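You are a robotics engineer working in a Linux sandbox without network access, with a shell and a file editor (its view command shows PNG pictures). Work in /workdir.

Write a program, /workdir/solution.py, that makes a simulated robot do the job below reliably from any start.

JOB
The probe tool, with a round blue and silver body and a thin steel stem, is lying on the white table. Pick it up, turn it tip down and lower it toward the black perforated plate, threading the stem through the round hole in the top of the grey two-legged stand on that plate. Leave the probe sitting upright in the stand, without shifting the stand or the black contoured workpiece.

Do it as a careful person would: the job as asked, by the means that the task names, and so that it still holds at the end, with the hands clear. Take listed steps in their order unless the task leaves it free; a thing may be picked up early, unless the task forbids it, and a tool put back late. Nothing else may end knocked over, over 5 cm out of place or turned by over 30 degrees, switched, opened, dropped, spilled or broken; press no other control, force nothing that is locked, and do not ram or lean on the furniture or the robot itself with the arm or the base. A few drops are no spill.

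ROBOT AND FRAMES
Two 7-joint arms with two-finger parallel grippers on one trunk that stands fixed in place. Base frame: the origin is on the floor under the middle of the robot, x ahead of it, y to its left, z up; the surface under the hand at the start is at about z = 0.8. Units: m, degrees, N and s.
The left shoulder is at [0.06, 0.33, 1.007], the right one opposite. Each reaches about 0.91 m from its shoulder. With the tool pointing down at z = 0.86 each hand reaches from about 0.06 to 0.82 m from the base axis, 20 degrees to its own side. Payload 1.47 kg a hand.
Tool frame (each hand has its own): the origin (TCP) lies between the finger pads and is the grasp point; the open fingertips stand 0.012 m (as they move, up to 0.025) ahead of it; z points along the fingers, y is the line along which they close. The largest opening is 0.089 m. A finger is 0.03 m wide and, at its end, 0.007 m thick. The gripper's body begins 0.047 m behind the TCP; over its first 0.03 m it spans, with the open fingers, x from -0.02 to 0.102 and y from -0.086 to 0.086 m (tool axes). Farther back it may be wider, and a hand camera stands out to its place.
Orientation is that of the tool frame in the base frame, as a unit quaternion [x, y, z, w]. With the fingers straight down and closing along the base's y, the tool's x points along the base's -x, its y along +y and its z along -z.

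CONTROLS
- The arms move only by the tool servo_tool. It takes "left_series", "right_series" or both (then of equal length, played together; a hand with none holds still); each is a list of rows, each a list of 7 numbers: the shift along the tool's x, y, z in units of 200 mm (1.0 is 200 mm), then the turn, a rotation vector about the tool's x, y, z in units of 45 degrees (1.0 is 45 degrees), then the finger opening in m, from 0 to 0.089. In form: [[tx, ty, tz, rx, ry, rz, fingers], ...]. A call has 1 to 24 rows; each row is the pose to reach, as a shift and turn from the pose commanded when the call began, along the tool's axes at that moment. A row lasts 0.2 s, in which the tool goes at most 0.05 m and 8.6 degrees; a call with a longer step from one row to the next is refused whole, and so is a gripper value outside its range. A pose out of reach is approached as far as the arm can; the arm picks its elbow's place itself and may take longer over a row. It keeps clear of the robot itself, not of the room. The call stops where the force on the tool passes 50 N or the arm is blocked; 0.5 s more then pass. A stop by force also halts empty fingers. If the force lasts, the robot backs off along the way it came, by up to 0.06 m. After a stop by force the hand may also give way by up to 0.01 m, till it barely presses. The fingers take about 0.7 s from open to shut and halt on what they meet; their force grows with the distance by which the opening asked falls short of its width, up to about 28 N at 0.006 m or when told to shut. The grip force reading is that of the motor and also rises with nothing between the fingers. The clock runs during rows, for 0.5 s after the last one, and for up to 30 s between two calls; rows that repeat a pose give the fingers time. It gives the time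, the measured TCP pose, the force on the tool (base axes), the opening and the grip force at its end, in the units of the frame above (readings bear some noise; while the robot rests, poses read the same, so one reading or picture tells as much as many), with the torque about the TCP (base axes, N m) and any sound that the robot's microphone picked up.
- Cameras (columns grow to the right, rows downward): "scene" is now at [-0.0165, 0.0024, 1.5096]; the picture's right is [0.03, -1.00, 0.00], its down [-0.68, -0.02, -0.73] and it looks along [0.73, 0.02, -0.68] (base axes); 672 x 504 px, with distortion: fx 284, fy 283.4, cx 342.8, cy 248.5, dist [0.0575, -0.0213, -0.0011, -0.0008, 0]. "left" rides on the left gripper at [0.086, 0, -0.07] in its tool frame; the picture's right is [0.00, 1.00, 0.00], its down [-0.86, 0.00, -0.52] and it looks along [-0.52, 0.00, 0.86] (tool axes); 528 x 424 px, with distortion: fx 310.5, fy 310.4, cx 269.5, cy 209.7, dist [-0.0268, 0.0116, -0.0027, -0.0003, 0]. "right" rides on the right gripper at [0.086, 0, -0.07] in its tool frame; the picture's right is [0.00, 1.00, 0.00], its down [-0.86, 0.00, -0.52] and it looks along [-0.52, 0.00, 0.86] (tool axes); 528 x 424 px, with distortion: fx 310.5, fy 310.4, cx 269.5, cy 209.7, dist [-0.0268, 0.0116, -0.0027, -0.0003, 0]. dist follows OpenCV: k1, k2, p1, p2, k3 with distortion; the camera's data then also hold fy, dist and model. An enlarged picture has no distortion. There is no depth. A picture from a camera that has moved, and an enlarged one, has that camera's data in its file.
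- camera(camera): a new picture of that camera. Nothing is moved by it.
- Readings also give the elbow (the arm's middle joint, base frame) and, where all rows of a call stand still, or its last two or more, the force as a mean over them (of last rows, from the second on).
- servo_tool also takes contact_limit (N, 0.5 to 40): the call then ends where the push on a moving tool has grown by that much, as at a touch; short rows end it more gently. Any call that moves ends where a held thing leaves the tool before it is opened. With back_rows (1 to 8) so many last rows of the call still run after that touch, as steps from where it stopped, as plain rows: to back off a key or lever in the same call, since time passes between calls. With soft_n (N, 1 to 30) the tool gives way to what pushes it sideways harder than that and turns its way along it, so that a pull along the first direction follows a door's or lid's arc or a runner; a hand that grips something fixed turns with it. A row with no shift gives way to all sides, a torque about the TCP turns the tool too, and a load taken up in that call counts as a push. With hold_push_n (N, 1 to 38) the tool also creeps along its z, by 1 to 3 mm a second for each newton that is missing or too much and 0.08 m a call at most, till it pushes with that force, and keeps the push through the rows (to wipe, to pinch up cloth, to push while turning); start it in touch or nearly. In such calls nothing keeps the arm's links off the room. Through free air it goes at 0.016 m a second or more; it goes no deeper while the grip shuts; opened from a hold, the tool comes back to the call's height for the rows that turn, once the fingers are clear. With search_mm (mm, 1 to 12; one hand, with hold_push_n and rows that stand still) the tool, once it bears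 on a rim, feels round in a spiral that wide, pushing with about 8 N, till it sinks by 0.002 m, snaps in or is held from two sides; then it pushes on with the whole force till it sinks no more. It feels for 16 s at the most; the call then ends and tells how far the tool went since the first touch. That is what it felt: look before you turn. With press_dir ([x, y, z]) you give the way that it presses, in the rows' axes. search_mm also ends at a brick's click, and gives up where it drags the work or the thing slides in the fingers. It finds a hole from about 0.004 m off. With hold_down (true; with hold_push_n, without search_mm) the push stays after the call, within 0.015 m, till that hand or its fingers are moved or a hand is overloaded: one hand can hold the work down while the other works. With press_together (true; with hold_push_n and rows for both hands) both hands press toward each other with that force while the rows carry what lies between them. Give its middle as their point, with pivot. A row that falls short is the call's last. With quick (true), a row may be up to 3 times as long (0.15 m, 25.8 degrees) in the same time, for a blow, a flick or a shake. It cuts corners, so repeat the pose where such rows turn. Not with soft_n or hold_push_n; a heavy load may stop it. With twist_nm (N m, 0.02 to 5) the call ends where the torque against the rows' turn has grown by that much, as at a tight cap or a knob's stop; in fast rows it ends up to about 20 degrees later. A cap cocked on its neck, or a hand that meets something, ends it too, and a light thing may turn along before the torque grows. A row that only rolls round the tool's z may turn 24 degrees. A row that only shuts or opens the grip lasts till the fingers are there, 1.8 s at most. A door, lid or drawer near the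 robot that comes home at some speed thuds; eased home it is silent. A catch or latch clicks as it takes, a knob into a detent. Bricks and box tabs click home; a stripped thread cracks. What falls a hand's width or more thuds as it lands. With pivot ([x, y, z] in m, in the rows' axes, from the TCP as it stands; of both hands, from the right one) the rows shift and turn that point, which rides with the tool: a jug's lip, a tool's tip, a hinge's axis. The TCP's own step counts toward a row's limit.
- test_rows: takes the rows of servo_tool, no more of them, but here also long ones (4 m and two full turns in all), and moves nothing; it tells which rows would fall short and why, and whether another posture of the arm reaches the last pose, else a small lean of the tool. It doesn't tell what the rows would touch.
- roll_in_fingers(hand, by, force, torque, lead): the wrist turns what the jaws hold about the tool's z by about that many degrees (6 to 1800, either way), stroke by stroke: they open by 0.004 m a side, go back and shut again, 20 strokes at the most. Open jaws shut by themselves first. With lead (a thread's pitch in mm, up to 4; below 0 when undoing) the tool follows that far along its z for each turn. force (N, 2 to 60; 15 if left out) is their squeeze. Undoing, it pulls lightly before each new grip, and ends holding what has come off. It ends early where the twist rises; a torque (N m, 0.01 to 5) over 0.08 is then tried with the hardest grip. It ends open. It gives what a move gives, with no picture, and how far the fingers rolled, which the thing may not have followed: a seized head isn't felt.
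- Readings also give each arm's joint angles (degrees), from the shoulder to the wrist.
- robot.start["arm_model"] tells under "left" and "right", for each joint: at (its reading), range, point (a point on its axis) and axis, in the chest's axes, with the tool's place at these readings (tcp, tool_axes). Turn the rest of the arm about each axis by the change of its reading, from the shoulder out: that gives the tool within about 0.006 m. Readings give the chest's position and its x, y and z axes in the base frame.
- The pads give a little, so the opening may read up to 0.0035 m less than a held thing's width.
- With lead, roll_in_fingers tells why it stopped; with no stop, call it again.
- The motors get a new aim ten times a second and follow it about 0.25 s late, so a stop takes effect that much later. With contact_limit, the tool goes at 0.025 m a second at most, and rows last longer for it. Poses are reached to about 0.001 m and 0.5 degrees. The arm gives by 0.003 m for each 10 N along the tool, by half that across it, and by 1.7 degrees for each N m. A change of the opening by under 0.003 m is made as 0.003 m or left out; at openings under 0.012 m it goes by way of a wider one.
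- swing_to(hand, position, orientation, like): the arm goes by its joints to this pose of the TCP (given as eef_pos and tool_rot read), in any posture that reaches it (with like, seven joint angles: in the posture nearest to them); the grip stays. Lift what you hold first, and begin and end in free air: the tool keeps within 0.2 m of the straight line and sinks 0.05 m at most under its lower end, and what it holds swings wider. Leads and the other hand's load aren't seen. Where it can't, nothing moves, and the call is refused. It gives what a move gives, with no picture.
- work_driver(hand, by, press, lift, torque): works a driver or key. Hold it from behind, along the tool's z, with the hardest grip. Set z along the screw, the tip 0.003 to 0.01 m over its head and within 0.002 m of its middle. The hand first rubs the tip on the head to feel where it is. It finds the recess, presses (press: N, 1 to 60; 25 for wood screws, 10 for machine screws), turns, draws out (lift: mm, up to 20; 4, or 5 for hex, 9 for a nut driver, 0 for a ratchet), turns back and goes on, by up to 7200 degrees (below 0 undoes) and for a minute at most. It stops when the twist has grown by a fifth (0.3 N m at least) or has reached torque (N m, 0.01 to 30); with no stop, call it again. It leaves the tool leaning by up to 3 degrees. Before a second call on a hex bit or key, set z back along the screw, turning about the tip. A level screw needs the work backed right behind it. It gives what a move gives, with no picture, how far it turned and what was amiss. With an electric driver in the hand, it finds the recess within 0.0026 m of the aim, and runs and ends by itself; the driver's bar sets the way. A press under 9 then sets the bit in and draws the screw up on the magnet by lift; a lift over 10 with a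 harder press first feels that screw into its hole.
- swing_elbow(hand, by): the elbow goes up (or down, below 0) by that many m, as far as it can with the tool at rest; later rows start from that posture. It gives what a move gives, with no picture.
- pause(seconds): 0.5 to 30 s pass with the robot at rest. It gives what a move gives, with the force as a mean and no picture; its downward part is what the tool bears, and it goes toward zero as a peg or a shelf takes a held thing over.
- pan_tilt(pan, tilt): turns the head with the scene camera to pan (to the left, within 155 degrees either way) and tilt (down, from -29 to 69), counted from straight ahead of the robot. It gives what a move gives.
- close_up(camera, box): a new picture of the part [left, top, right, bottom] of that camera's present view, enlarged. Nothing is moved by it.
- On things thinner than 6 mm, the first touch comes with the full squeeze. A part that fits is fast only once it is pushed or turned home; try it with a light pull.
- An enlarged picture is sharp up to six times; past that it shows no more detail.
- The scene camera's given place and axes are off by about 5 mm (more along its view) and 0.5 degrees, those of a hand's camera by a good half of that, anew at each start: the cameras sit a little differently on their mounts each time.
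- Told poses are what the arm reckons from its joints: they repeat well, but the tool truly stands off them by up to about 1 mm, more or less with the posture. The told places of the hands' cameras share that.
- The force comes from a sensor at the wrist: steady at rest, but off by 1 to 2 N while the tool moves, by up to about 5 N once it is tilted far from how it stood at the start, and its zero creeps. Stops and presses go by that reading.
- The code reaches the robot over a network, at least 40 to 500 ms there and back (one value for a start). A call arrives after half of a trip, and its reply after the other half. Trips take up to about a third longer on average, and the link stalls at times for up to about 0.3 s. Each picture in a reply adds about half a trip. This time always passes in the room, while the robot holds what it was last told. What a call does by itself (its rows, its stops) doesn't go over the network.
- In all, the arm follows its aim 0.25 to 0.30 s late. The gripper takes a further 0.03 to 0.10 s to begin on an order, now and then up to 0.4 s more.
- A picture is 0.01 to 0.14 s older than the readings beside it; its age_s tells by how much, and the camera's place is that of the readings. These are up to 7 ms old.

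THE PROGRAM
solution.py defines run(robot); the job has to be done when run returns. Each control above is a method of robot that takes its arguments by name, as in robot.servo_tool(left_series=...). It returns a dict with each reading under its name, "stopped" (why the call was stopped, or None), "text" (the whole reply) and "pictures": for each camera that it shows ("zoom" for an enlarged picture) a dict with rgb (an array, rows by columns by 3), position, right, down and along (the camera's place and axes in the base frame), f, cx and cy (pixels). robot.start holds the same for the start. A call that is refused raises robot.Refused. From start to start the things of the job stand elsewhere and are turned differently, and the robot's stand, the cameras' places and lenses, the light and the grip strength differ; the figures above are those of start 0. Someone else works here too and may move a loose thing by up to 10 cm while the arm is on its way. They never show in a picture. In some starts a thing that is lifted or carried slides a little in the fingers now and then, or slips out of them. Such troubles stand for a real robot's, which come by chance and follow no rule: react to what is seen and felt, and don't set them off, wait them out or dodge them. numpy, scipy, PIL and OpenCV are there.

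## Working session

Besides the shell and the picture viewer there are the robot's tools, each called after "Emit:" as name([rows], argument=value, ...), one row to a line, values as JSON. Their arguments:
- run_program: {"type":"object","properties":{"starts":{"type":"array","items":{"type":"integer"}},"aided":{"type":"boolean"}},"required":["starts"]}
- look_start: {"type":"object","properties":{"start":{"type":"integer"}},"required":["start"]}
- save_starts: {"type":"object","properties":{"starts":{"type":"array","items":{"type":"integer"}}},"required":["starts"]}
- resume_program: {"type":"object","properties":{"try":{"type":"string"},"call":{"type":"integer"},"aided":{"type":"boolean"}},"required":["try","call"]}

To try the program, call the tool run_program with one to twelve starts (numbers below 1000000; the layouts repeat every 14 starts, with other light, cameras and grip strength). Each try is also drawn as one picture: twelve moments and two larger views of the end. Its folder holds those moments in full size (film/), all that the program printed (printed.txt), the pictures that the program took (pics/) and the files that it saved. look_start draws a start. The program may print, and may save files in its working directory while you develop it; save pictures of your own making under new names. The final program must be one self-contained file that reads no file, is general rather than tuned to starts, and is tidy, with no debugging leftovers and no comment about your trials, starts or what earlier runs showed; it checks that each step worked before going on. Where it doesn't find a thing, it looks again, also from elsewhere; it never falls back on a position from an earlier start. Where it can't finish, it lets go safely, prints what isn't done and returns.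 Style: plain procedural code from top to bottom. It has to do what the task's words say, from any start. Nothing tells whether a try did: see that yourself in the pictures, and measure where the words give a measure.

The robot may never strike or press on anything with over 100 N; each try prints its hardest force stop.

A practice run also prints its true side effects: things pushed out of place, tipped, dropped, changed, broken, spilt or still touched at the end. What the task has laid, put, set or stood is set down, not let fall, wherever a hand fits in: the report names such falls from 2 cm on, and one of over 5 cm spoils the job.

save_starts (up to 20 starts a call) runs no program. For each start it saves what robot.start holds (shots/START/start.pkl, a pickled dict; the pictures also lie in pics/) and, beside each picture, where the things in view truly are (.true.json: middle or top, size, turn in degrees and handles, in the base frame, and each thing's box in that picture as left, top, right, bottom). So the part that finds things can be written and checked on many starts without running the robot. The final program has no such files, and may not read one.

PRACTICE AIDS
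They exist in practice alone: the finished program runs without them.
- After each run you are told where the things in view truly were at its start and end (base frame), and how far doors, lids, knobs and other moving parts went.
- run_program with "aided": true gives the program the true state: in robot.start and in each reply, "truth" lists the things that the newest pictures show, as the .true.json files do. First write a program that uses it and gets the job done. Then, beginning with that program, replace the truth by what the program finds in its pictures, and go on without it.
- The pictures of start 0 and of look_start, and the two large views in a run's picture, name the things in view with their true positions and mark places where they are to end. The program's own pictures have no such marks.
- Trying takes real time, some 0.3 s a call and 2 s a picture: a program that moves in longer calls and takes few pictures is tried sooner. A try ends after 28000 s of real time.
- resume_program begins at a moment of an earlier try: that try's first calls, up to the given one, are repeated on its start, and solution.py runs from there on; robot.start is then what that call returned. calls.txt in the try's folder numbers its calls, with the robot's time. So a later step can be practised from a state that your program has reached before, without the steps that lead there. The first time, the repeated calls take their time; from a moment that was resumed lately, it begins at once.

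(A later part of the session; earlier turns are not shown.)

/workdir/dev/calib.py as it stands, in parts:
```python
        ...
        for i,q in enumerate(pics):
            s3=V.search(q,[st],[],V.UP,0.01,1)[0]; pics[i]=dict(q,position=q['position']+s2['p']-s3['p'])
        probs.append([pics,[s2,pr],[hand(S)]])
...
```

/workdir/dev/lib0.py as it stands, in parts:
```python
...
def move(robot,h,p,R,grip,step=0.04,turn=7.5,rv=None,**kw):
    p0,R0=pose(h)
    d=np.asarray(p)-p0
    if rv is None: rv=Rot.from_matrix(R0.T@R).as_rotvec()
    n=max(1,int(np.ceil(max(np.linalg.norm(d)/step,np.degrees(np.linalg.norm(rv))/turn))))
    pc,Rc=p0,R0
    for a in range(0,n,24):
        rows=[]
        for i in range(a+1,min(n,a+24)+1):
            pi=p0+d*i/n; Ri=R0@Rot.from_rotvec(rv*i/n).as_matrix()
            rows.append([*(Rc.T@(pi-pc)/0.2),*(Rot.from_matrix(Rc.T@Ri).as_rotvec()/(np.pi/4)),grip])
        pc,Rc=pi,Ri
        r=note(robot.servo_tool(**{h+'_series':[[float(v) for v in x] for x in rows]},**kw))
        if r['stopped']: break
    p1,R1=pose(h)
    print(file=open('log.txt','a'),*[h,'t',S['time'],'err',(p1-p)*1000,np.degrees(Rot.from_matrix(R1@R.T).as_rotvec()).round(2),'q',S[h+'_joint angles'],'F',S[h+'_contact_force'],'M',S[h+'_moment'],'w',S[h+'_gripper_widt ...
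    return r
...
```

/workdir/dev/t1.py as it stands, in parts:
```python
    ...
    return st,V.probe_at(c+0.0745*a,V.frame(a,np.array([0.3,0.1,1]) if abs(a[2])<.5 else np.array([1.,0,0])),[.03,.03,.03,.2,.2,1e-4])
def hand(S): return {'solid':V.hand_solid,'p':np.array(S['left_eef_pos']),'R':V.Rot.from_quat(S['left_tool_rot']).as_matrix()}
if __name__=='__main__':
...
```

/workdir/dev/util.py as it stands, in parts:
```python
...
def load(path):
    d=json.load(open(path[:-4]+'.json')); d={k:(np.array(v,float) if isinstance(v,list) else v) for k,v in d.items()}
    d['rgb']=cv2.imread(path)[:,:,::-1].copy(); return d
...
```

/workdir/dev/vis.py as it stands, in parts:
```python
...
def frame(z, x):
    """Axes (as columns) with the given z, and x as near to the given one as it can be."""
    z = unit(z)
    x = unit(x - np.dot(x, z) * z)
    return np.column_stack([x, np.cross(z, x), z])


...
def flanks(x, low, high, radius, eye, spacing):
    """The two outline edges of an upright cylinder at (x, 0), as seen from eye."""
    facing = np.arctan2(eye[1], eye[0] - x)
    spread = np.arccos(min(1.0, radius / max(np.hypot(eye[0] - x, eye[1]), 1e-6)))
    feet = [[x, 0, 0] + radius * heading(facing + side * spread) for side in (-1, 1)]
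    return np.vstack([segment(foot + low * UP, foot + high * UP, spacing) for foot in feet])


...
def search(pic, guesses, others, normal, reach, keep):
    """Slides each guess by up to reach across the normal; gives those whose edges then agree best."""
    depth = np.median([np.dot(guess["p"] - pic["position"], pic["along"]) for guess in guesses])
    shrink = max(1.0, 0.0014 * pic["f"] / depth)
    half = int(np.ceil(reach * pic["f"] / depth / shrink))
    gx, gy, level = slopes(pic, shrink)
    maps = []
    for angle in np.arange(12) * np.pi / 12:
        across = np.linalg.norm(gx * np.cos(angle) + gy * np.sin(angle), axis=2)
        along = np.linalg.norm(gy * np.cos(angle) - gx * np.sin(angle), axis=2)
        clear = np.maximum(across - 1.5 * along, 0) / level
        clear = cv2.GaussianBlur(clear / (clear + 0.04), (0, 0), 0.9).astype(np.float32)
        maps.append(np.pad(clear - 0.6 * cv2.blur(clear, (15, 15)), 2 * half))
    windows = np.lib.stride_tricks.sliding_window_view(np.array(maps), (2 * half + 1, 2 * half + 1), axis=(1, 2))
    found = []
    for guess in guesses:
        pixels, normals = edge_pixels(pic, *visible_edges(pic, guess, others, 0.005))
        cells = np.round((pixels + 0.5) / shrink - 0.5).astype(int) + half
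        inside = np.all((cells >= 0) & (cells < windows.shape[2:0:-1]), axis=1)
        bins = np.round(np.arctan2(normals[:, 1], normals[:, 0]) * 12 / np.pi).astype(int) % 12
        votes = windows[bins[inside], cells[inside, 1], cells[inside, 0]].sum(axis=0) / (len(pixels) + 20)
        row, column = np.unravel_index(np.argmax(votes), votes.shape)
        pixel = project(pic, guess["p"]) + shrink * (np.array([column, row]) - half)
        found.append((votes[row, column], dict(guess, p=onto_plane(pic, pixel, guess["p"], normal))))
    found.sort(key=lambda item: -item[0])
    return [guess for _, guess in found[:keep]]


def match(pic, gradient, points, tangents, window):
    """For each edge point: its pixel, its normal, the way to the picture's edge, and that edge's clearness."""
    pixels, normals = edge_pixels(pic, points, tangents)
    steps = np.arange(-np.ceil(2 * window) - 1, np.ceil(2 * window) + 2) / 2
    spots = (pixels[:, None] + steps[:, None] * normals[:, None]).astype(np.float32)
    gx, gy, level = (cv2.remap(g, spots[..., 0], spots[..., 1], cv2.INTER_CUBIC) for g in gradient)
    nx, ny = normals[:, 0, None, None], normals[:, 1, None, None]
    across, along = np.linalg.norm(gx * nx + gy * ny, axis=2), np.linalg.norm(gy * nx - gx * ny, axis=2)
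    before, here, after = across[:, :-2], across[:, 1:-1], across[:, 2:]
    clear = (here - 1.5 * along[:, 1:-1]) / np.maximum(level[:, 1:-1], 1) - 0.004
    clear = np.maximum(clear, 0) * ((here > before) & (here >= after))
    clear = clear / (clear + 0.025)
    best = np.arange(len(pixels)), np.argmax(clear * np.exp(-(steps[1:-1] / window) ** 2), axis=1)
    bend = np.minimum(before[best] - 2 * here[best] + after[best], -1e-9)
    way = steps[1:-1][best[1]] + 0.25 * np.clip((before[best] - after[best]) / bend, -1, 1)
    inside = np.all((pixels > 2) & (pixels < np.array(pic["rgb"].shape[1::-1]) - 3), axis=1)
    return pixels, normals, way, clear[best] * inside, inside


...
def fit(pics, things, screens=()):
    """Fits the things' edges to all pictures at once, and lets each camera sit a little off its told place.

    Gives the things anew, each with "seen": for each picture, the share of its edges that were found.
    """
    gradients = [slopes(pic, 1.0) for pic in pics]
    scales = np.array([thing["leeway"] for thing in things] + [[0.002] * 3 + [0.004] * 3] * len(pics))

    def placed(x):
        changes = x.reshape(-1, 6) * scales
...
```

```bash
cd /workdir && cat > dev/main.py << 'EOF'
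"""Picks up the probe tool and seats it, tip down, in the two-legged stand.

One hand (the holder) carries the probe while the camera of the other (the watcher) looks at the stand.
Things are found by fitting their outlines to the edges in enlarged pictures. Lengths are in metres.
"""
import cv2
import numpy as np
from scipy.optimize import least_squares
from scipy.spatial.transform import Rotation

UP = np.array([0.0, 0.0, 1.0])
TABLE = 0.8
SIDE = {"left": 1, "right": -1}
OTHER = {"left": "right", "right": "left"}
OPEN, SHUT = 0.089, 0.0

# The stand. Its origin is the middle of the hole on the top face; x runs from leg to leg.
STAND_HEIGHT = 0.18
TOP_HALF, TOP_CORNER, TOP_THICK = np.array([0.044, 0.034]), 0.012, 0.01
HOLE_RADIUS = 0.01885
LEG_AT, LEG_RADIUS, LEG_END = 0.034, 0.005, -0.15

# The probe. Its origin is the middle of the blue band; z runs along the stem, away from the tip.
BODY_RADIUS, BAND_HALF, TIP = 0.032, 0.0101, 0.1765
PROBE_DRUMS = [(-0.0185, 0.022, BODY_RADIUS), (-0.025, -0.02, 0.0269), (-0.0644, -0.025, 0.0154),
               (-0.145, -0.0644, 0.0035), (-0.158, -0.148, 0.0055), (-0.1638, -0.158, 0.0086),
               (-0.176, -0.1642, 0.0035)]  # lower end, upper end, radius
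PROBE_RINGS = [(0.0237, 0.0306), (BAND_HALF, BODY_RADIUS), (-BAND_HALF, BODY_RADIUS), (-0.0644, 0.0154),
               (-0.1641, 0.0085), (-0.1762, 0.003)]  # height, radius

# Heights of the probe's origin over the hole: tip just clear, collar just clear, and at rest.
ABOVE, THREADED, SEATED = TIP + 0.014, 0.08, 0.0269

# Boxes (tool frame, mirrored in y) round a hand that holds the probe; they hide what lies behind them.
HAND_BOXES = [((-0.017, 0.03, -0.05), (0.017, 0.052, 0.027)), ((-0.019, 0.03, -0.1), (0.019, 0.088, -0.012)),
              ((-0.03, 0.0, -0.25), (0.03, 0.05, -0.04))]

# The watcher's places: angle round the stand from its own shoulder's line (degrees), and distance.
SIDE_VIEW, FRONT_VIEW = (40, 0.35), (10, 0.37)

latest = {}  # the newest readings
cameras = {}  # each camera's data; those of the hands in their tool frames


class Trouble(Exception):
    """A step did not work."""


# ---- Geometry

def unit(v):
    return np.asarray(v, float) / np.linalg.norm(v)


def frame(z, x):
    """Axes (as columns) with the given z, and x as near to the given one as it can be."""
    z = unit(z)
    x = unit(x - np.dot(x, z) * z)
    return np.column_stack([x, np.cross(z, x), z])


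def turn(rotvec):
    return Rotation.from_rotvec(rotvec).as_matrix()


def heading(angle):
    return np.array([np.cos(angle), np.sin(angle), 0.0])


def angle_between(a, b):
    return np.degrees(np.arccos(np.clip(np.dot(a, b), -1, 1)))


def camera_axes(pic):
    return np.column_stack([pic["right"], pic["down"], pic["along"]])


def project(pic, points):
    """Pixels of base frame points, without lens distortion, as in an enlarged picture."""
    c = (points - pic["position"]) @ camera_axes(pic)
    return pic["f"] * c[..., :2] / np.maximum(c[..., 2:], 0.01) + [pic["cx"], pic["cy"]]


def onto_plane(pic, pixel, point, normal):
    ray = camera_axes(pic) @ [(pixel[0] - pic["cx"]) / pic["f"], (pixel[1] - pic["cy"]) / pic["f"], 1.0]
    return pic["position"] + ray * np.dot(point - pic["position"], normal) / np.dot(ray, normal)


def in_picture(pic, pixels):
    return np.all((pixels > 2) & (pixels < np.array(pic["rgb"].shape[1::-1]) - 3), axis=-1)


# ---- Shapes: edges are rows of point and tangent, solids tell which points lie inside

def segment(a, b, spacing):
    count = max(1, round(np.linalg.norm(b - a) / spacing))
    share = (np.arange(count)[:, None] + 0.5) / count
    return np.hstack([a + share * (b - a), np.tile(unit(b - a), (count, 1))])


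def ring(height, radius, spacing):
    angle = np.linspace(0, 2 * np.pi, max(10, round(2 * np.pi * radius / spacing)), endpoint=False)
    c, s, zero = np.cos(angle), np.sin(angle), 0 * angle
    return np.column_stack([radius * c, radius * s, zero + height, -s, c, zero])


def flanks(x, low, high, radius, eye, spacing):
    """The two outline edges of an upright cylinder at (x, 0), as seen from eye."""
    facing = np.arctan2(eye[1], eye[0] - x)
    spread = np.arccos(radius / max(np.hypot(eye[0] - x, eye[1]), radius))
    feet = [[x, 0, 0] + radius * heading(facing + side * spread) for side in (-1, 1)]
    return np.vstack([segment(foot + low * UP, foot + high * UP, spacing) for foot in feet])


def probe_edges(eye, spacing):
    return np.vstack([flanks(0.0, low, high, radius, eye, spacing) for low, high, radius in PROBE_DRUMS]
                     + [ring(height, radius, 1.5 * spacing) for height, radius in PROBE_RINGS])


def probe_solid(p):
    out, z = np.hypot(p[..., 0], p[..., 1]) + 0.0004, p[..., 2]
    return np.any([(z > low + 0.0002) & (z < high) & (out < radius) for low, high, radius in PROBE_DRUMS], axis=0)


def stand_edges(eye, spacing):
    corners = [np.append((TOP_HALF - TOP_CORNER) * signs, 0) + TOP_CORNER * heading(np.radians(90 * k + angle))
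               for k, signs in enumerate([(1, 1), (-1, 1), (-1, -1), (1, -1)]) for angle in (0, 30, 60, 90)]
    top = np.vstack([segment(corners[k - 1], corners[k], spacing) for k in range(len(corners))]
                    + [ring(0.0, HOLE_RADIUS, 0.6 * spacing)])
    legs = [flanks(x, LEG_END, -TOP_THICK, LEG_RADIUS, eye, 2 * spacing) for x in (-LEG_AT, LEG_AT)]
    return np.vstack([top, top - [0, 0, TOP_THICK, 0, 0, 0]] + legs)


def stand_solid(p):
    x, y, z = np.abs(p[..., 0]), np.abs(p[..., 1]), p[..., 2]
    beyond = np.hypot(np.maximum(x - TOP_HALF[0] + TOP_CORNER, 0), np.maximum(y - TOP_HALF[1] + TOP_CORNER, 0))
    top = (np.abs(z + TOP_THICK / 2) < TOP_THICK / 2 - 0.0001) & (beyond < TOP_CORNER - 0.0005)
    legs = (z < -TOP_THICK) & (np.hypot(x - LEG_AT, y) < LEG_RADIUS - 0.0004)
    return top & (np.hypot(x, y) > HOLE_RADIUS + 0.0003) | legs


def hand_solid(p):
    p = np.stack([p[..., 0], np.abs(p[..., 1]), p[..., 2]], axis=-1)
    return np.any([np.all((p >= low) & (p <= high), axis=-1) for low, high in HAND_BOXES], axis=0)


def probe_at(p, R, leeway):
    """leeway is how far a fit may shift (m) and turn (rad) the thing along and about its own axes."""
    return {"edges": probe_edges, "solid": probe_solid, "p": p, "R": R, "leeway": np.array(leeway)}


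def stand_at(x, y, angle):
    return {"edges": stand_edges, "solid": stand_solid, "p": np.array([x, y, TABLE + STAND_HEIGHT]),
            "R": turn(angle * UP), "leeway": np.array([0.03, 0.03, 0.002, 1e-4, 1e-4, 0.5])}


# ---- Fitting shapes to pictures

def visible_edges(pic, thing, others, spacing):
    """Points and tangents (base frame) of the edges that neither the thing itself nor the others hide."""
    edges = thing["edges"]((pic["position"] - thing["p"]) @ thing["R"], spacing)
    points, tangents = edges[:, :3] @ thing["R"].T + thing["p"], edges[:, 3:] @ thing["R"].T
    rays = pic["position"] - points
    rays /= np.linalg.norm(rays, axis=1, keepdims=True)
    path = points[:, None] + rays[:, None] * (np.linspace(0.04, 0.4, 44) ** 2)[:, None]
    hidden = np.any([body["solid"]((path - body["p"]) @ body["R"]) for body in [thing, *others]], axis=(0, 2))
    return points[~hidden], tangents[~hidden]


def edge_pixels(pic, points, tangents):
    """Pixels of edge points, and the edges' normals there."""
    pixels = project(pic, points)
    along = project(pic, points + 1e-4 * tangents) - pixels
    along /= np.linalg.norm(along, axis=1, keepdims=True) + 1e-12
    return pixels, np.column_stack([-along[:, 1], along[:, 0]])


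def slopes(pic, shrink):
    """Each colour's gradients to the right and downward, and the light level to weigh them against."""
    rgb = cv2.resize(pic["rgb"].astype(np.float32), None, fx=1 / shrink, fy=1 / shrink, interpolation=cv2.INTER_AREA)
    rgb = cv2.GaussianBlur(rgb, (0, 0), 0.6)
    level = 2 * np.sqrt((cv2.GaussianBlur(rgb.mean(axis=2), (0, 0), 2) + 8) * max(np.percentile(rgb, 90), 60))
    return cv2.Sobel(rgb, -1, 1, 0, scale=1 / 8), cv2.Sobel(rgb, -1, 0, 1, scale=1 / 8), level.astype(np.float32)


def search(pic, guesses, others, normal, reach, keep):
    """Slides each guess by up to reach across the normal; gives those whose edges then agree best."""
    depth = max(0.1, np.median([np.dot(guess["p"] - pic["position"], pic["along"]) for guess in guesses]))
    shrink = max(1.0, 0.0014 * pic["f"] / depth)
    half = int(np.ceil(reach * pic["f"] / depth / shrink))
    gx, gy, level = slopes(pic, shrink)
    maps = []
    for angle in np.arange(12) * np.pi / 12:
        across = np.linalg.norm(gx * np.cos(angle) + gy * np.sin(angle), axis=2)
        along = np.linalg.norm(gy * np.cos(angle) - gx * np.sin(angle), axis=2)
        clear = np.maximum(across - 1.5 * along, 0) / level
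        clear = cv2.GaussianBlur(clear / (clear + 0.04), (0, 0), 0.9).astype(np.float32)
        maps.append(np.pad(clear - 0.6 * cv2.blur(clear, (15, 15)), 2 * half))
    windows = np.lib.stride_tricks.sliding_window_view(np.array(maps), (2 * half + 1, 2 * half + 1), axis=(1, 2))
    found = []
    for guess in guesses:
        pixels, normals = edge_pixels(pic, *visible_edges(pic, guess, others, 0.005))
        cells = np.round((pixels + 0.5) / shrink - 0.5).astype(int) + half
        inside = np.all((cells >= 0) & (cells < windows.shape[2:0:-1]), axis=1)
        bins = np.round(np.arctan2(normals[:, 1], normals[:, 0]) * 12 / np.pi).astype(int) % 12
        votes = windows[bins[inside], cells[inside, 1], cells[inside, 0]].sum(axis=0) / (len(pixels) + 20)
        row, column = np.unravel_index(np.argmax(votes), votes.shape)
        pixel = project(pic, guess["p"]) + shrink * (np.array([column, row]) - half)
        found.append((votes[row, column], dict(guess, p=onto_plane(pic, pixel, guess["p"], normal))))
    found.sort(key=lambda item: -item[0])
    return [guess for _, guess in found[:keep]]


def match(pic, gradients, points, tangents, window):
    """For each edge point: its pixel, its normal, the way to the picture's edge, and that edge's clearness."""
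    pixels, normals = edge_pixels(pic, points, tangents)
    steps = np.arange(-np.ceil(2 * window) - 1, np.ceil(2 * window) + 2) / 2
    spots = (pixels[:, None] + steps[:, None] * normals[:, None]).astype(np.float32)
    gx, gy, level = (cv2.remap(g, spots[..., 0], spots[..., 1], cv2.INTER_CUBIC) for g in gradients)
    nx, ny = normals[:, 0, None, None], normals[:, 1, None, None]
    across, along = np.linalg.norm(gx * nx + gy * ny, axis=2), np.linalg.norm(gy * nx - gx * ny, axis=2)
    before, here, after = across[:, :-2], across[:, 1:-1], across[:, 2:]
    clear = (here - 1.5 * along[:, 1:-1]) / np.maximum(level[:, 1:-1], 1) - 0.004
    clear = np.maximum(clear, 0) * ((here > before) & (here >= after))
    clear = clear / (clear + 0.025)
    best = np.arange(len(pixels)), np.argmax(clear * np.exp(-(steps[1:-1] / window) ** 2), axis=1)
    bend = np.minimum(before[best] - 2 * here[best] + after[best], -1e-9)
    way = steps[1:-1][best[1]] + 0.25 * np.clip((before[best] - after[best]) / bend, -1, 1)
    return pixels, normals, way, clear[best] * in_picture(pic, pixels)


def adjusted(things, pics, changes):
    """The things and the pictures' cameras, each shifted and turned by its row of changes."""
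    bodies = [dict(thing, p=thing["p"] + thing["R"] @ change[:3], R=thing["R"] @ turn(change[3:]))
              for thing, change in zip(things, changes)]
    views = []
    for pic, change in zip(pics, changes[len(things):]):
        right, down, along = (turn(change[3:]) @ camera_axes(pic)).T
        views.append(dict(pic, position=pic["position"] + change[:3], right=right, down=down, along=along))
    return bodies, views


def misfit(x, scales, things, pics, pairs):
    bodies, views = adjusted(things, pics, x.reshape(-1, 6) * scales)
    return np.concatenate([x] + [
        weights * np.sum((project(views[j], own @ bodies[i]["R"].T + bodies[i]["p"]) - goals) * normals, axis=1)
        for i, j, own, goals, normals, weights in pairs])


def fit(pics, things, screens=()):
    """Fits the things to all pictures at once, letting each camera sit a little off its told place.

    Gives the things anew, each with "seen": the share of its edges that its worst picture shows.
    """
    gradients = [slopes(pic, 1.0) for pic in pics]
    scales = np.array([thing["leeway"] for thing in things] + [[0.002] * 3 + [0.004] * 3] * len(pics))
    x = np.zeros(scales.size)
    bodies, views = things, pics
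    for width in (0.003, 0.003, 0.002, 0.0015, 0.001, 0.0007, 0.0007):
        pairs, seen = [], np.zeros((len(things), len(pics)))
        for i, j in np.ndindex(seen.shape):
            body, view = bodies[i], views[j]
            points, tangents = visible_edges(view, body, [*bodies[:i], *bodies[i + 1:], *screens], 0.002)
            if len(points) == 0:
                continue
            window = np.clip(width * view["f"] / np.linalg.norm(body["p"] - view["position"]), 1.5, 20)
            pixels, normals, way, clear = match(view, gradients[j], points, tangents, window)
            weights = 2 * clear / window / np.sqrt(1 + (2.5 * way / window) ** 2)
            pairs.append((i, j, (points - body["p"]) @ body["R"], pixels + way[:, None] * normals, normals, weights))
            expected = max(np.sum(in_picture(view, pixels)), 0.7 * len(points), 60)
            seen[i, j] = np.sum((clear > 0.25) & (np.abs(way) < 0.6 * window)) / expected
        x = least_squares(misfit, x, args=(scales, things, pics, pairs), max_nfev=3).x
        bodies, views = adjusted(things, pics, x.reshape(-1, 6) * scales)
    return [dict(body, seen=shares.min()) for body, shares in zip(bodies, seen)]


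def best_fit(pic, guesses, others, normal, reach, least):
    """The guess that fits the picture best after search and fit, or None if too few of its edges show."""
    starts = search(pic, guesses, others, normal, reach, 3) if guesses else []
    fits = [fit([pic], [start], others)[0] for start in starts]
    return max((thing for thing in fits if thing["seen"] >= least), key=lambda thing: thing["seen"], default=None)


# ---- Things in one picture

def stand_anywhere(pic):
    """Tries the stand in every turn wherever the picture is dark, as its foot and the plate are."""
    grey = cv2.medianBlur(np.ascontiguousarray(pic["rgb"].max(axis=2)), 15)
    feet = np.array([[x, y, TABLE + 0.025] for x in np.arange(0.5, 1.05, 0.04) for y in np.arange(-0.5, 0.5, 0.04)])
    feet = feet[in_picture(pic, project(pic, feet))]
    columns, rows = project(pic, feet).astype(int).T
    feet = feet[grey[rows, columns] < 0.4 * np.percentile(grey, 90)]
    guesses = [stand_at(x, y, angle) for x, y, _ in feet for angle in np.radians(np.arange(0, 180, 15))]
    return best_fit(pic, guesses, [], UP, 0.024, 0.55)


def stand_near(pic, stand, screens=()):
    angle = np.arctan2(stand["R"][1, 0], stand["R"][0, 0])
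    return best_fit(pic, [stand_at(*stand["p"][:2], angle)], screens, UP, 0.02, 0.5)


def blueness(pic):
    rgb = cv2.GaussianBlur(pic["rgb"].astype(np.float32), (0, 0), 0.8)
    grey = rgb.sum(axis=2)
    red, _, blue = np.moveaxis(rgb / np.median(rgb[grey >= np.percentile(grey, 75)], axis=0), 2, 0)
    return (blue - red) / (blue + red + 0.25)


def blue_spots(pic):
    """Places over the table that may be the blue band of the lying probe, the bluest first."""
    blue = blueness(pic)
    count, labels, stats, middles = cv2.connectedComponentsWithStats((blue > 0.2).astype(np.uint8))
    spots = []
    for k in range(1, count):
        spot = onto_plane(pic, middles[k], (TABLE + 1.7 * BODY_RADIUS) * UP, UP)
        depth = np.dot(spot - pic["position"], pic["along"])
        area = stats[k, cv2.CC_STAT_AREA] * (depth / pic["f"]) ** 2
        if depth > 0 and 1e-4 < area < 4e-3 and 0.1 < spot[0] < 1.1 and abs(spot[1]) < 0.8:
            spots.append((blue[labels == k].mean() * min(area, 5e-4), spot))
    return [spot for _, spot in sorted(spots, key=lambda item: -item[0])[:4]]


def lying_probe(pic, spot):
    """The probe that lies, turned any way, with its band near the spot."""
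    middle = onto_plane(pic, project(pic, spot), (TABLE + BODY_RADIUS) * UP, UP)
    guesses = [probe_at(middle, frame(heading(angle), UP), [0.004, 0.03, 0.03, 0.3, 0.02, 1e-4])
               for angle in np.radians(np.arange(0, 360, 4))]
    return best_fit(pic, guesses, [], UP, 0.035, 0.45)


def probe_in_stand(pic, stand):
    """The probe that sits in the stand, upright or caught aslant, or None."""
    axes = [UP] + [turn(np.radians(lean) * heading(angle)) @ UP
                   for lean in (5, 10, 15, 20, 25) for angle in np.linspace(0, 2 * np.pi, lean + 3, endpoint=False)]
    guesses = [probe_at(stand["p"] + 0.04 * axis, frame(axis, stand["R"][:, 0]), [0.01, 0.01, 0.03, 0.1, 0.1, 1e-4])
               for axis in axes]
    return best_fit(pic, guesses, [stand], pic["along"] * [1, 1, 0], 0.025, 0.55)


def probe_in_hand(pic, hand, stand):
    """The held probe, which may have slid and tilted between the pads."""
    guesses = [probe_at(hand["p"] - 0.008 * hand["R"][:, 0], hand["R"] @ turn([0, np.radians(90 + tilt), 0]),
                        [0.02, 0.003, 0.02, 0.015, 0.2, 1e-4]) for tilt in np.arange(-24, 25, 1.5)]
    return best_fit(pic, guesses, [stand, hand], hand["R"][:, 1], 0.025, 0.4)


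# ---- Moving and looking

def tool(hand):
    """The hand's measured pose, as a thing that can hide others."""
    return {"solid": hand_solid, "p": np.array(latest[hand + "_eef_pos"]),
            "R": Rotation.from_quat(latest[hand + "_tool_rot"]).as_matrix()}


def shoulder(hand):
    return np.array([0.06, 0.33 * SIDE[hand], 1.007])


def bearing(hand, point):
    """Direction of the point from the hand's shoulder (rad)."""
    way = point - shoulder(hand)
    return np.arctan2(way[1], way[0])


def holding(hand):
    return abs(latest[hand + "_gripper_width"] - 2 * BODY_RADIUS) < 0.006


def glide(robot, hand, p, R, grip, stride=0.035, rotvec=None, **options):
    """Moves the tool straight to a pose, by stride a row at most; tells why it was stopped, or None."""
    start = tool(hand)
    if rotvec is None:
        rotvec = Rotation.from_matrix(start["R"].T @ R).as_rotvec()
    count = max(1, int(np.ceil(max(np.linalg.norm(p - start["p"]) / stride, np.linalg.norm(rotvec) / 0.12))))
    shares = np.arange(count + 1) / count
    for first in range(0, count, 24):
        begin = shares[first]
        shift = (p - start["p"]) @ start["R"] @ turn(begin * rotvec)
        rows = [[*((share - begin) * shift / 0.2), *((share - begin) * rotvec / (np.pi / 4)), grip]
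                for share in shares[first + 1:first + 25]]
        latest.update(robot.servo_tool(**{hand + "_series": np.array(rows).tolist()}, **options))
        if latest["stopped"]:
            break
    return latest["stopped"]


def go(robot, hand, p, R, grip, **options):
    """A move that has to arrive."""
    stopped = glide(robot, hand, p, R, grip, **options)
    if grip == SHUT and not holding(hand):
        raise Trouble("the probe is not in the fingers")
    if stopped:
        raise Trouble(f"the {hand} hand was {stopped}")
    at = tool(hand)
    if np.linalg.norm(at["p"] - p) > 0.005 or Rotation.from_matrix(at["R"].T @ R).magnitude() > 0.035:
        raise Trouble(f"the {hand} hand does not reach {np.round(p, 3)}")


def point_down(robot, hand, p, x, grip):
    """Goes to p with the fingers down and the tool's x along x, rolling the way that the wrist allows."""
    R, start = frame(-UP, x), tool(hand)["R"]
    rotvec = Rotation.from_matrix(start.T @ R).as_rotvec()
    wrist = latest[hand + "_joint angles"][6] - SIDE[hand] * np.degrees(rotvec[2])
    if abs(wrist) > 175:
        rotvec = rotvec - 2 * np.pi * unit(rotvec)
    go(robot, hand, p, R, grip, rotvec=rotvec)


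def park(robot, hand):
    """Takes the empty hand up and aside, fingers down, out of the head camera's view."""
    at = tool(hand)
    if at["p"][2] < 1.1:
        glide(robot, hand, at["p"] * [1, 1, 0] + 1.1 * UP, at["R"], OPEN)
    upright = Rotation.align_vectors([-UP], [at["R"][:, 2]])[0].as_matrix()
    glide(robot, hand, np.array([0.38, 0.4 * SIDE[hand], 1.22]), upright @ at["R"], OPEN)


def note_cameras(start):
    for hand in SIDE:
        pic, at = start["pictures"][hand], tool(hand)
        cameras[hand] = dict(pic, position=(pic["position"] - at["p"]) @ at["R"],
                             **{axis: pic[axis] @ at["R"] for axis in ("right", "down", "along")})


def turn_head(robot, pan, tilt):
    """Turns the head; gives its whole view without distortion."""
    latest.update(robot.pan_tilt(pan=pan, tilt=tilt))
    cameras["scene"] = robot.camera(camera="scene")["pictures"]["scene"]
    return whole_view(robot, "scene")


def whole_view(robot, camera):
    height, width = cameras[camera]["rgb"].shape[:2]
    return robot.close_up(camera=camera, box=[0, 0, width, height])["pictures"]["zoom"]


def look(robot, camera, point, size):
    """An enlarged picture, size high, round a point."""
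    data = cameras[camera]
    if camera in SIDE:
        at = tool(camera)
        point = (point - at["p"]) @ at["R"]
    limits = np.array(data["rgb"].shape[1::-1])
    share = min(1.0, size * data["f"] / max(np.dot(point - data["position"], data["along"]), 0.01) / limits[1])
    corner = np.clip(project(data, point) - share * limits / 2, 0, (1 - share) * limits)
    box = [int(value) for value in (*corner, *(corner + share * limits))]
    return robot.close_up(camera=camera, box=box)["pictures"]["zoom"]


def watch(robot, watcher, stand, view):
    """Aims the watcher's camera at the hole from one of its places."""
    angle, distance = view
    along = unit(heading(bearing(watcher, stand["p"]) - SIDE[watcher] * np.radians(angle)) - 0.45 * UP)
    R = frame(along, UP) @ frame(cameras[watcher]["along"], -cameras[watcher]["down"]).T
    p = stand["p"] - distance * along - R @ cameras[watcher]["position"]
    at = tool(watcher)
    if np.linalg.norm(p - at["p"]) > 0.025:
        if glide(robot, watcher, p, R, OPEN):
            raise Trouble(f"the {watcher} hand was {latest['stopped']}")
        if latest[watcher + "_elbow"][2] < 1.0:
            latest.update(robot.swing_elbow(hand=watcher, by=0.12))


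# ---- The steps of the job

def find_stand(robot):
    for pan in (0, 25, -25):
        turn_head(robot, pan, 42)
        stand = stand_anywhere(look(robot, "scene", 0.82 * heading(np.radians(pan)) + 0.9 * UP, 0.6))
        if stand:
            return stand
    for hand in SIDE:
        stand = stand_anywhere(whole_view(robot, hand))
        if stand:
            return stand
    raise Trouble("the stand is not in sight")


def find_probe(robot):
    for pan, tilt in ((0, 52), (30, 48), (-30, 48)):
        for spot in blue_spots(turn_head(robot, pan, tilt)):
            probe = lying_probe(look(robot, "scene", spot, 0.42), spot)
            if probe:
                return probe
    for hand in SIDE:
        probe = probe_under(robot, hand)
        if probe:
            return probe
    raise Trouble("the probe is not in sight")


def probe_under(robot, hand):
    pic = whole_view(robot, hand)
    for spot in blue_spots(pic):
        probe = lying_probe(pic, spot)
        if probe:
            return probe
    return None


def inspect_stand(robot, watcher, stand):
    """Looks at the stand with the holder out of the way; gives the stand, and the probe if it is in it."""
    watch(robot, watcher, stand, SIDE_VIEW)
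    pic = look(robot, watcher, stand["p"] - 0.035 * UP, 0.26)
    stand = stand_near(pic, stand)
    if stand is None:
        raise Trouble("the stand is not where it was seen")
    return stand, probe_in_stand(pic, stand)


def is_seated(stand, probe):
    way = probe["p"] - stand["p"]
    return way[2] < SEATED + 0.002 and np.linalg.norm(way[:2]) < 0.005 and angle_between(probe["R"][:, 2], UP) < 3


def close_on_probe(robot, holder):
    at = tool(holder)
    go(robot, holder, at["p"], at["R"], SHUT)


def pick_up(robot, holder, probe):
    """Grips the lying probe by its body, with the stem on the side away from the camera, and lifts it."""
    height = 0.17
    for _ in range(6):
        point_down(robot, holder, probe["p"] + height * UP, probe["R"][:, 2], OPEN)
        before, probe = probe, probe_under(robot, holder)
        if probe is None:
            raise Trouble("the probe is not where it was seen")
        still = np.linalg.norm(probe["p"] - before["p"]) < 0.02 and np.dot(probe["R"][:, 2], before["R"][:, 2]) > 0.99
        if still and height < 0.1:
            break
        height = 0.07 if still else 0.17
    else:
        raise Trouble("the probe does not lie still")
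    R = frame(-UP, probe["R"][:, 2])
    p = np.append(probe["p"][:2], max(probe["p"][2], TABLE + BODY_RADIUS))
    go(robot, holder, p + 0.05 * UP, R, OPEN)
    go(robot, holder, p, R, OPEN, stride=0.005, contact_limit=8)
    close_on_probe(robot, holder)
    go(robot, holder, p + 0.1 * UP, R, SHUT)


def reach_direction(holder, stand):
    """The fingers' direction at the stand: a little inward of the shoulder's line, for the longest reach."""
    return heading(bearing(holder, stand["p"]) - SIDE[holder] * np.radians(12))


def tool_pose_for(holder, stand, held, height, lean):
    """The tool's pose that sets the probe's origin height over the hole, with its top leaning back by lean."""
    ahead = reach_direction(holder, stand)
    axis = UP * np.cos(lean) - ahead * np.sin(lean)
    R = frame(axis, ahead) @ frame(held["axis"], UP).T
    return stand["p"] + height * axis - R @ held["p"], R


def measure(robot, holder, stand, views):
    """Finds stand and held probe in the same pictures, so that the camera's own error cancels out.

    Gives the stand, the probe, and the probe's place in the tool frame.
    """
    watcher, pics, probe = OTHER[holder], [], None
    for view in views:
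        watch(robot, watcher, stand, view)
        hand = tool(holder)
        span = np.linalg.norm(hand["p"] - stand["p"]) + 0.13
        pic = look(robot, watcher, (hand["p"] + stand["p"]) / 2 - 0.06 * UP, max(span, 0.21))
        found = stand_near(pic, stand, [hand])
        if found is None:
            raise Trouble("the stand is not where it was seen")
        if not pics:
            stand = found
        pics.append(dict(pic, position=pic["position"] + stand["p"] - found["p"]))
        probe = probe or probe_in_hand(pics[-1], hand, stand)
    if probe is None:
        return None
    stand, probe = fit(pics, [stand, probe], [hand])
    if probe["seen"] < 0.4:
        return None
    return stand, probe, {"p": (probe["p"] - hand["p"]) @ hand["R"], "axis": probe["R"][:, 2] @ hand["R"]}


def survey(robot, holder, stand, views):
    """Measures from these places, and from others if the probe does not show well."""
    for places in (views, [FRONT_VIEW], [SIDE_VIEW]):
        found = measure(robot, holder, stand, places)
        if found:
            return found
        latest.update(robot.pause(seconds=0.5))
        if not holding(holder):
            raise Trouble("the probe is not in the fingers")
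    raise Trouble("the held probe does not show clearly")


def thread(robot, holder, stand):
    """Turns the lifted probe tip down and threads its stem through the hole."""
    lean = np.radians(6)  # spares reach while the hand is high
    ahead, at = reach_direction(holder, stand), tool(holder)
    held = {"p": np.zeros(3), "axis": np.array([1.0, 0.0, 0.0])}
    if angle_between(at["R"][:, 0], ahead) > 60:
        point_down(robot, holder, at["p"] * [1, 1, 0] + 1.05 * UP, ahead, SHUT)
    p, R = tool_pose_for(holder, stand, held, ABOVE, lean)
    go(robot, holder, p - 0.28 * ahead - 0.03 * UP, R, SHUT)
    go(robot, holder, p - 0.11 * ahead, R, SHUT)
    stand, _, held = survey(robot, holder, stand, [SIDE_VIEW])
    p, R = tool_pose_for(holder, stand, held, ABOVE, lean)
    go(robot, holder, p - 0.08 * ahead, R, SHUT)
    go(robot, holder, p, R, SHUT, stride=0.005, contact_limit=3)
    stand, _, held = survey(robot, holder, stand, [SIDE_VIEW])
    go(robot, holder, *tool_pose_for(holder, stand, held, ABOVE - 0.004, lean), SHUT)
    go(robot, holder, *tool_pose_for(holder, stand, held, ABOVE - 0.05, lean), SHUT, stride=0.005, contact_limit=4)
    go(robot, holder, *tool_pose_for(holder, stand, held, THREADED, 0), SHUT, stride=0.005, contact_limit=4)
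    return stand


def lower_until_touch(robot, holder, stand, held, height):
    """Goes down in short steps, each of which also takes out the sideways error of the last."""
    go(robot, holder, *tool_pose_for(holder, stand, held, height, 0), SHUT, stride=0.002)
    free = latest[holder + "_contact_force"][2]
    while height > SEATED - 0.003:
        height -= 0.006
        stopped = glide(robot, holder, *tool_pose_for(holder, stand, held, height, 0), SHUT, 0.0016, contact_limit=5)
        if not holding(holder):
            raise Trouble("the probe is not in the fingers")
        if stopped or latest[holder + "_contact_force"][2] > free + 4:
            return


def seat(robot, holder, stand):
    """Lowers the threaded probe until its body rests on the stand; the collar's screws barely pass the hole."""
    views = [SIDE_VIEW, FRONT_VIEW]
    for _ in range(8):
        stand, probe, held = survey(robot, holder, stand, views)
        views.reverse()
        lower_until_touch(robot, holder, stand, held, probe["p"][2] - stand["p"][2])
        stand, probe, _ = survey(robot, holder, stand, views[:1])
        if is_seated(stand, probe):
            return stand
        at = tool(holder)
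        go(robot, holder, at["p"] + 0.005 * UP, at["R"], SHUT, stride=0.002)
    raise Trouble("the probe does not go down into the hole")


def let_go(robot, hand):
    """Opens the fingers and draws them straight back."""
    at = tool(hand)
    glide(robot, hand, at["p"], at["R"], OPEN)
    if latest[hand + "_gripper_width"] < OPEN - 0.004:
        latest.update(robot.pause(seconds=1.0))
    glide(robot, hand, at["p"] - 0.14 * at["R"][:, 2] + 0.01 * UP, at["R"], OPEN, stride=0.02)


def run(robot):
    latest.update(robot.start)
    note_cameras(robot.start)
    for hand in SIDE:
        park(robot, hand)
    stand = find_stand(robot)
    holder = "left" if stand["p"][1] >= 0 else "right"
    probe = find_probe(robot)
    stand, _ = inspect_stand(robot, OTHER[holder], stand)
    pick_up(robot, holder, probe)
    stand = thread(robot, holder, stand)
    stand = seat(robot, holder, stand)
    let_go(robot, holder)
    stand, probe = inspect_stand(robot, OTHER[holder], stand)
    print("seated", probe and is_seated(stand, probe))
    for hand in SIDE:
        park(robot, hand)
EOF
cat > dev/t2.py << 'EOF'
import sys,pickle,time,glob; sys.path.insert(0,'dev')
import main as V, numpy as np
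np.set_printoptions(precision=1,suppress=True,linewidth=200)
def truth(S):
    T={t['name']:t for t in S['truth']}
    s=np.array(T['probe stand']['centre']); st=V.stand_at(s[0],s[1],np.radians(T['probe stand']['yaw']))
    c=np.array(T['probe tool']['centre']); a=V.unit(c-np.array(T['probe roller']['centre'])) if 'probe roller' in T else np.array([1.,0,0])
    return st,c+0.075*a,a
def show(t,p): return 'None' if t is None else '%s %.2f'%((t['p']-p)*1000,t['seen'])
if __name__=='__main__':
  for r in sorted(glob.glob('runs/007_*')):
    D={t:(p,S) for t,p,S in pickle.load(open(r+'/data.pkl','rb'))}
    out=[r[-2:]]
    p,S=D['scene_stand']; st,c,a=truth(S); t=time.time(); s=V.stand_anywhere(p); out+=['stand',show(s,st['p']),'%.1fs'%(time.time()-t)]
    sp=V.blue_spots(D['scene'][0]); t=time.time(); pr=V.lying_probe(D['scene_probe'][0],sp[0]); out+=['spots',len(sp),show(pr,c),'%.1fs'%(time.time()-t)]
    p,S=D['above']; sp=V.blue_spots(p); out+=['above',len(sp),show(V.lying_probe(p,sp[0]),c)]
    s2=V.stand_near(D['stand_A'][0],s); t=time.time(); out+=['A',show(s2,st['p']),'empty',V.probe_in_stand(D['stand_A'][0],s2) is None,'%.1fs'%(time.time()-t)]
    if 'done_B' in D:
        s3=V.stand_near(D['done_B'][0],s2); out+=['done',show(V.probe_in_stand(D['done_B'][0],s3),s3['p'])]
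    print(*out); out=['     ']
    for tag in ('staged_A','over_A','low_A','low_B','seated_B'):
        p,S=D[tag]; st,c,a=truth(S); V.latest.update(S); h=V.tool('left'); t=time.time()
        s3=V.stand_near(p,s2,[h]); pr=V.probe_in_hand(p,h,s3)
        if pr is None: out+=[tag,'None']; continue
        s3,pr=V.fit([p],[s3,pr],[h]); out+=[tag,show(pr,c-st['p']+s3['p']),'%.1f'%V.angle_between(a,pr['R'][:,2])]
        if tag=='low_A': keep=(p,s3,pr)
        if tag=='low_B':
            b=V.fit([keep[0],dict(p,position=p['position']+keep[1]['p']-s3['p'])],keep[1:],[h]); out+=['both',show(b[1],c-st['p']+b[0]['p'])]
    print(*out,'%.1fs'%(time.time()-t))
EOF
export OMP_NUM_THREADS=1 OPENBLAS_NUM_THREADS=1; python3 dev/t2.py
```

```text
20 stand [-0.9 -1.4 -2. ] 0.90 1.2s spots 2 [ 0.6  4.2 -6.5] 0.78 0.3s above 1 [-0.5 -3.4 -4.4] 0.64 A [-0.6  0.7 -0.1] 0.83 empty True 0.2s done [ 0.1  0.2 28.1] 0.89
      staged_A [ 1.3  1.7 -1.8] 0.76 1.5 over_A [  3.7  -1.3 -20.7] 0.41 0.4 low_A [ 0.  -1.9  0.4] 0.75 0.7 low_B [ -6.3   2.3 -33.5] 0.45 0.5 both [0.3 0.5 1.2] 0.45 seated_B [-4.  -4.2  1.3] 0.88 0.4 0.4s
21 stand [-2.   5.9 -0.4] 0.94 1.3s spots 2 [ 0.9  3.9 -3.1] 0.79 0.3s above 1 [-0.9  2.7 -2.1] 0.69 A [-1.7  1.2 -1. ] 0.80 empty True 0.3s done [-0.7 -1.  27. ] 0.82
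      staged_A [ 1.3  3.3 -0.2] 0.78 0.9 over_A [0.  1.8 0.2] 0.70 0.3 low_A [ 0.2 -2.5  1.3] 0.73 0.8 low_B [0.5 0.2 0.8] 0.73 0.5 both [0.8 0.5 0.7] 0.71 seated_B [-0.4 -0.6  0.1] 0.86 0.3 0.4s
22 stand [ 9.6  6.4 -1.6] 0.88 1.3s spots 2 [12.2  4.4 -5.1] 0.75 0.3s above 1 [-4.4  1.4 -3.8] 0.73 A [-1.9 -1.8 -1. ] 0.87 empty True 0.3s done [ 0.8 -0.6 25.9] 0.85
      staged_A [ 0.9  2.4 -0.7] 0.84 1.0 over_A [-0.3 -1.4 -0.2] 0.83 0.3 low_A [ 0.  -2.3  0.3] 0.77 0.7 low_B [-1.4 -1.8  0.9] 0.75 0.4 both [ 1.3 -0.4 -0.2] 0.77 seated_B [ 2.4  0.8 -2. ] 0.87 0.2 0.4s
23 stand [ 4.  -2.7 -0.7] 0.87 1.2s spots 2 [ 2.  -1.4 -3.5] 0.76 0.3s above 1 [-2.7  1.3 -2.8] 0.65 A [1.2 0.4 2.2] 0.85 empty True 0.3s done [-0.1 -1.2 27.9] 0.88
      staged_A [ 0.4  1.4 -0.3] 0.81 0.3 over_A [ 0.1 -1.5  0.4] 0.82 0.7 low_A [ 0.5 -2.   0.4] 0.73 0.6 low_B [-0.1 -1.3  0. ] 0.76 0.5 both [-1.4 -2.6  1. ] 0.71 seated_B [-0.1 -1.2 -0.4] 0.88 0.2 0.4s
24 stand [-1.1 -0.1  0.8] 0.90 1.3s spots 2 [0.4 0.6 1.8] 0.72 0.3s above 1 [-2.   0.6 -4.3] 0.62 A [ 3.6 -1.  -0.7] 0.85 empty True 0.3s done [ 0.7 -1.2 27.2] 0.88
      staged_A [ 0.8  1.7 -0.5] 0.82 0.4 over_A [-0.6 -2.3 -0.5] 0.81 0.0 low_A [-0.4 -1.5  0.3] 0.71 0.4 low_B [-0.9 -1.8  0.3] 0.81 0.5 both [-1.2 -2.   0.8] 0.72 seated_B [-1.1 -2.  -0. ] 0.89 1.1 0.4s
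25 stand [ 7.6  0.6 -1.8] 0.92 1.2s spots 2 [10.6  4.2 -5.3] 0.52 0.3s above 1 [-0.3 -0.4 -4.2] 0.77 A [-1.3 -8.2  1.4] 0.83 empty True 0.3s
      staged_A [ 1.6  5.7 -6.7] 0.64 3.7 over_A [ 1.3  1.2 -1. ] 0.77 0.5 low_A [ 2.1  2.6 -0.6] 0.70 0.7 low_B [ 3.8  2.6 -1.4] 0.41 0.4 both [ 0.8 -1.3  1.7] 0.40 seated_B [ 3.3  0.2 -2.7] 0.53 0.7 0.4s
26 stand [-15.2   8.8   2.3] 0.91 1.4s spots 2 [-12.9   0.9  -0.3] 0.55 0.3s above 1 [-3.  -0.9 -6.3] 0.63 A [-2.2 -4.7  0.9] 0.88 empty True 0.3s
      staged_A [ 2.6  4.9 -3.3] 0.68 1.9 over_A None low_A [ 0.5  0.1 -0.1] 0.80 0.5 low_B [ 7.8  3.3 -3.3] 0.65 0.7 both [ 0.9  0.9 -0.4] 0.70 seated_B [ 2.7  1.8 -2. ] 0.77 0.6 0.4s
27 stand [-4.2  2.5 -0.5] 0.88 1.3s spots 2 [-1.1 -4.4 -1.7] 0.78 0.3s above 1 [-3.3  1.7 -7.5] 0.67 A [ 4.8 -4.8  0.1] 0.82 empty True 0.3s done [-0.6 -0.3 28. ] 0.91
      staged_A [ 2.1  1.9 -0.7] 0.78 0.6 over_A None low_A [ 0.6 -0.6  0.2] 0.77 0.1 low_B [ 6.5  3.  -2.6] 0.75 1.1 both [ 0.9  0.1 -0.1] 0.63 seated_B [-4.8 -2.4  2.2] 0.89 0.2 0.4s
28 stand [-0.8  5.6 -1.7] 0.89 1.3s spots 2 [-2.9  2.2 -4.2] 0.74 0.3s above 1 [5.8 0.3 3.3] 0.76 A [ 2.8 -0.7 -0.4] 0.81 empty True 0.3s done [-1.  -0.6 25.3] 0.68
      staged_A [ 0.8  1.9 -0.3] 0.81 0.5 over_A [ 0.5 -1.9 -0.6] 0.73 0.8 low_A [ 1.6 -0.3 -0.5] 0.73 0.6 low_B None seated_B [-36.4 -16.2  -2.2] 0.70 0.8 0.4s
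29 stand [ 5.2  3.3 -1.8] 0.90 1.2s spots 2 [ 9.2 -1.6 -5.4] 0.78 0.3s above 1 [ 0.3  0.9 -3.6] 0.66 A [ 3.2  2.5 -0.7] 0.87 empty True 0.3s done [ 0.7 -0.5 26.4] 0.86
      staged_A [ 1.4  1.4 -0.5] 0.79 0.3 over_A [-0.2 -1.  -0.1] 0.85 0.7 low_A [-0.5 -4.4  1.8] 0.71 1.0 low_B [ 0.2 -0.2  0.1] 0.68 0.2 both [ 0.5 -0.2  0.6] 0.57 seated_B [-2.8 -1.9 -7.4] 0.89 0.1 0.4s
```

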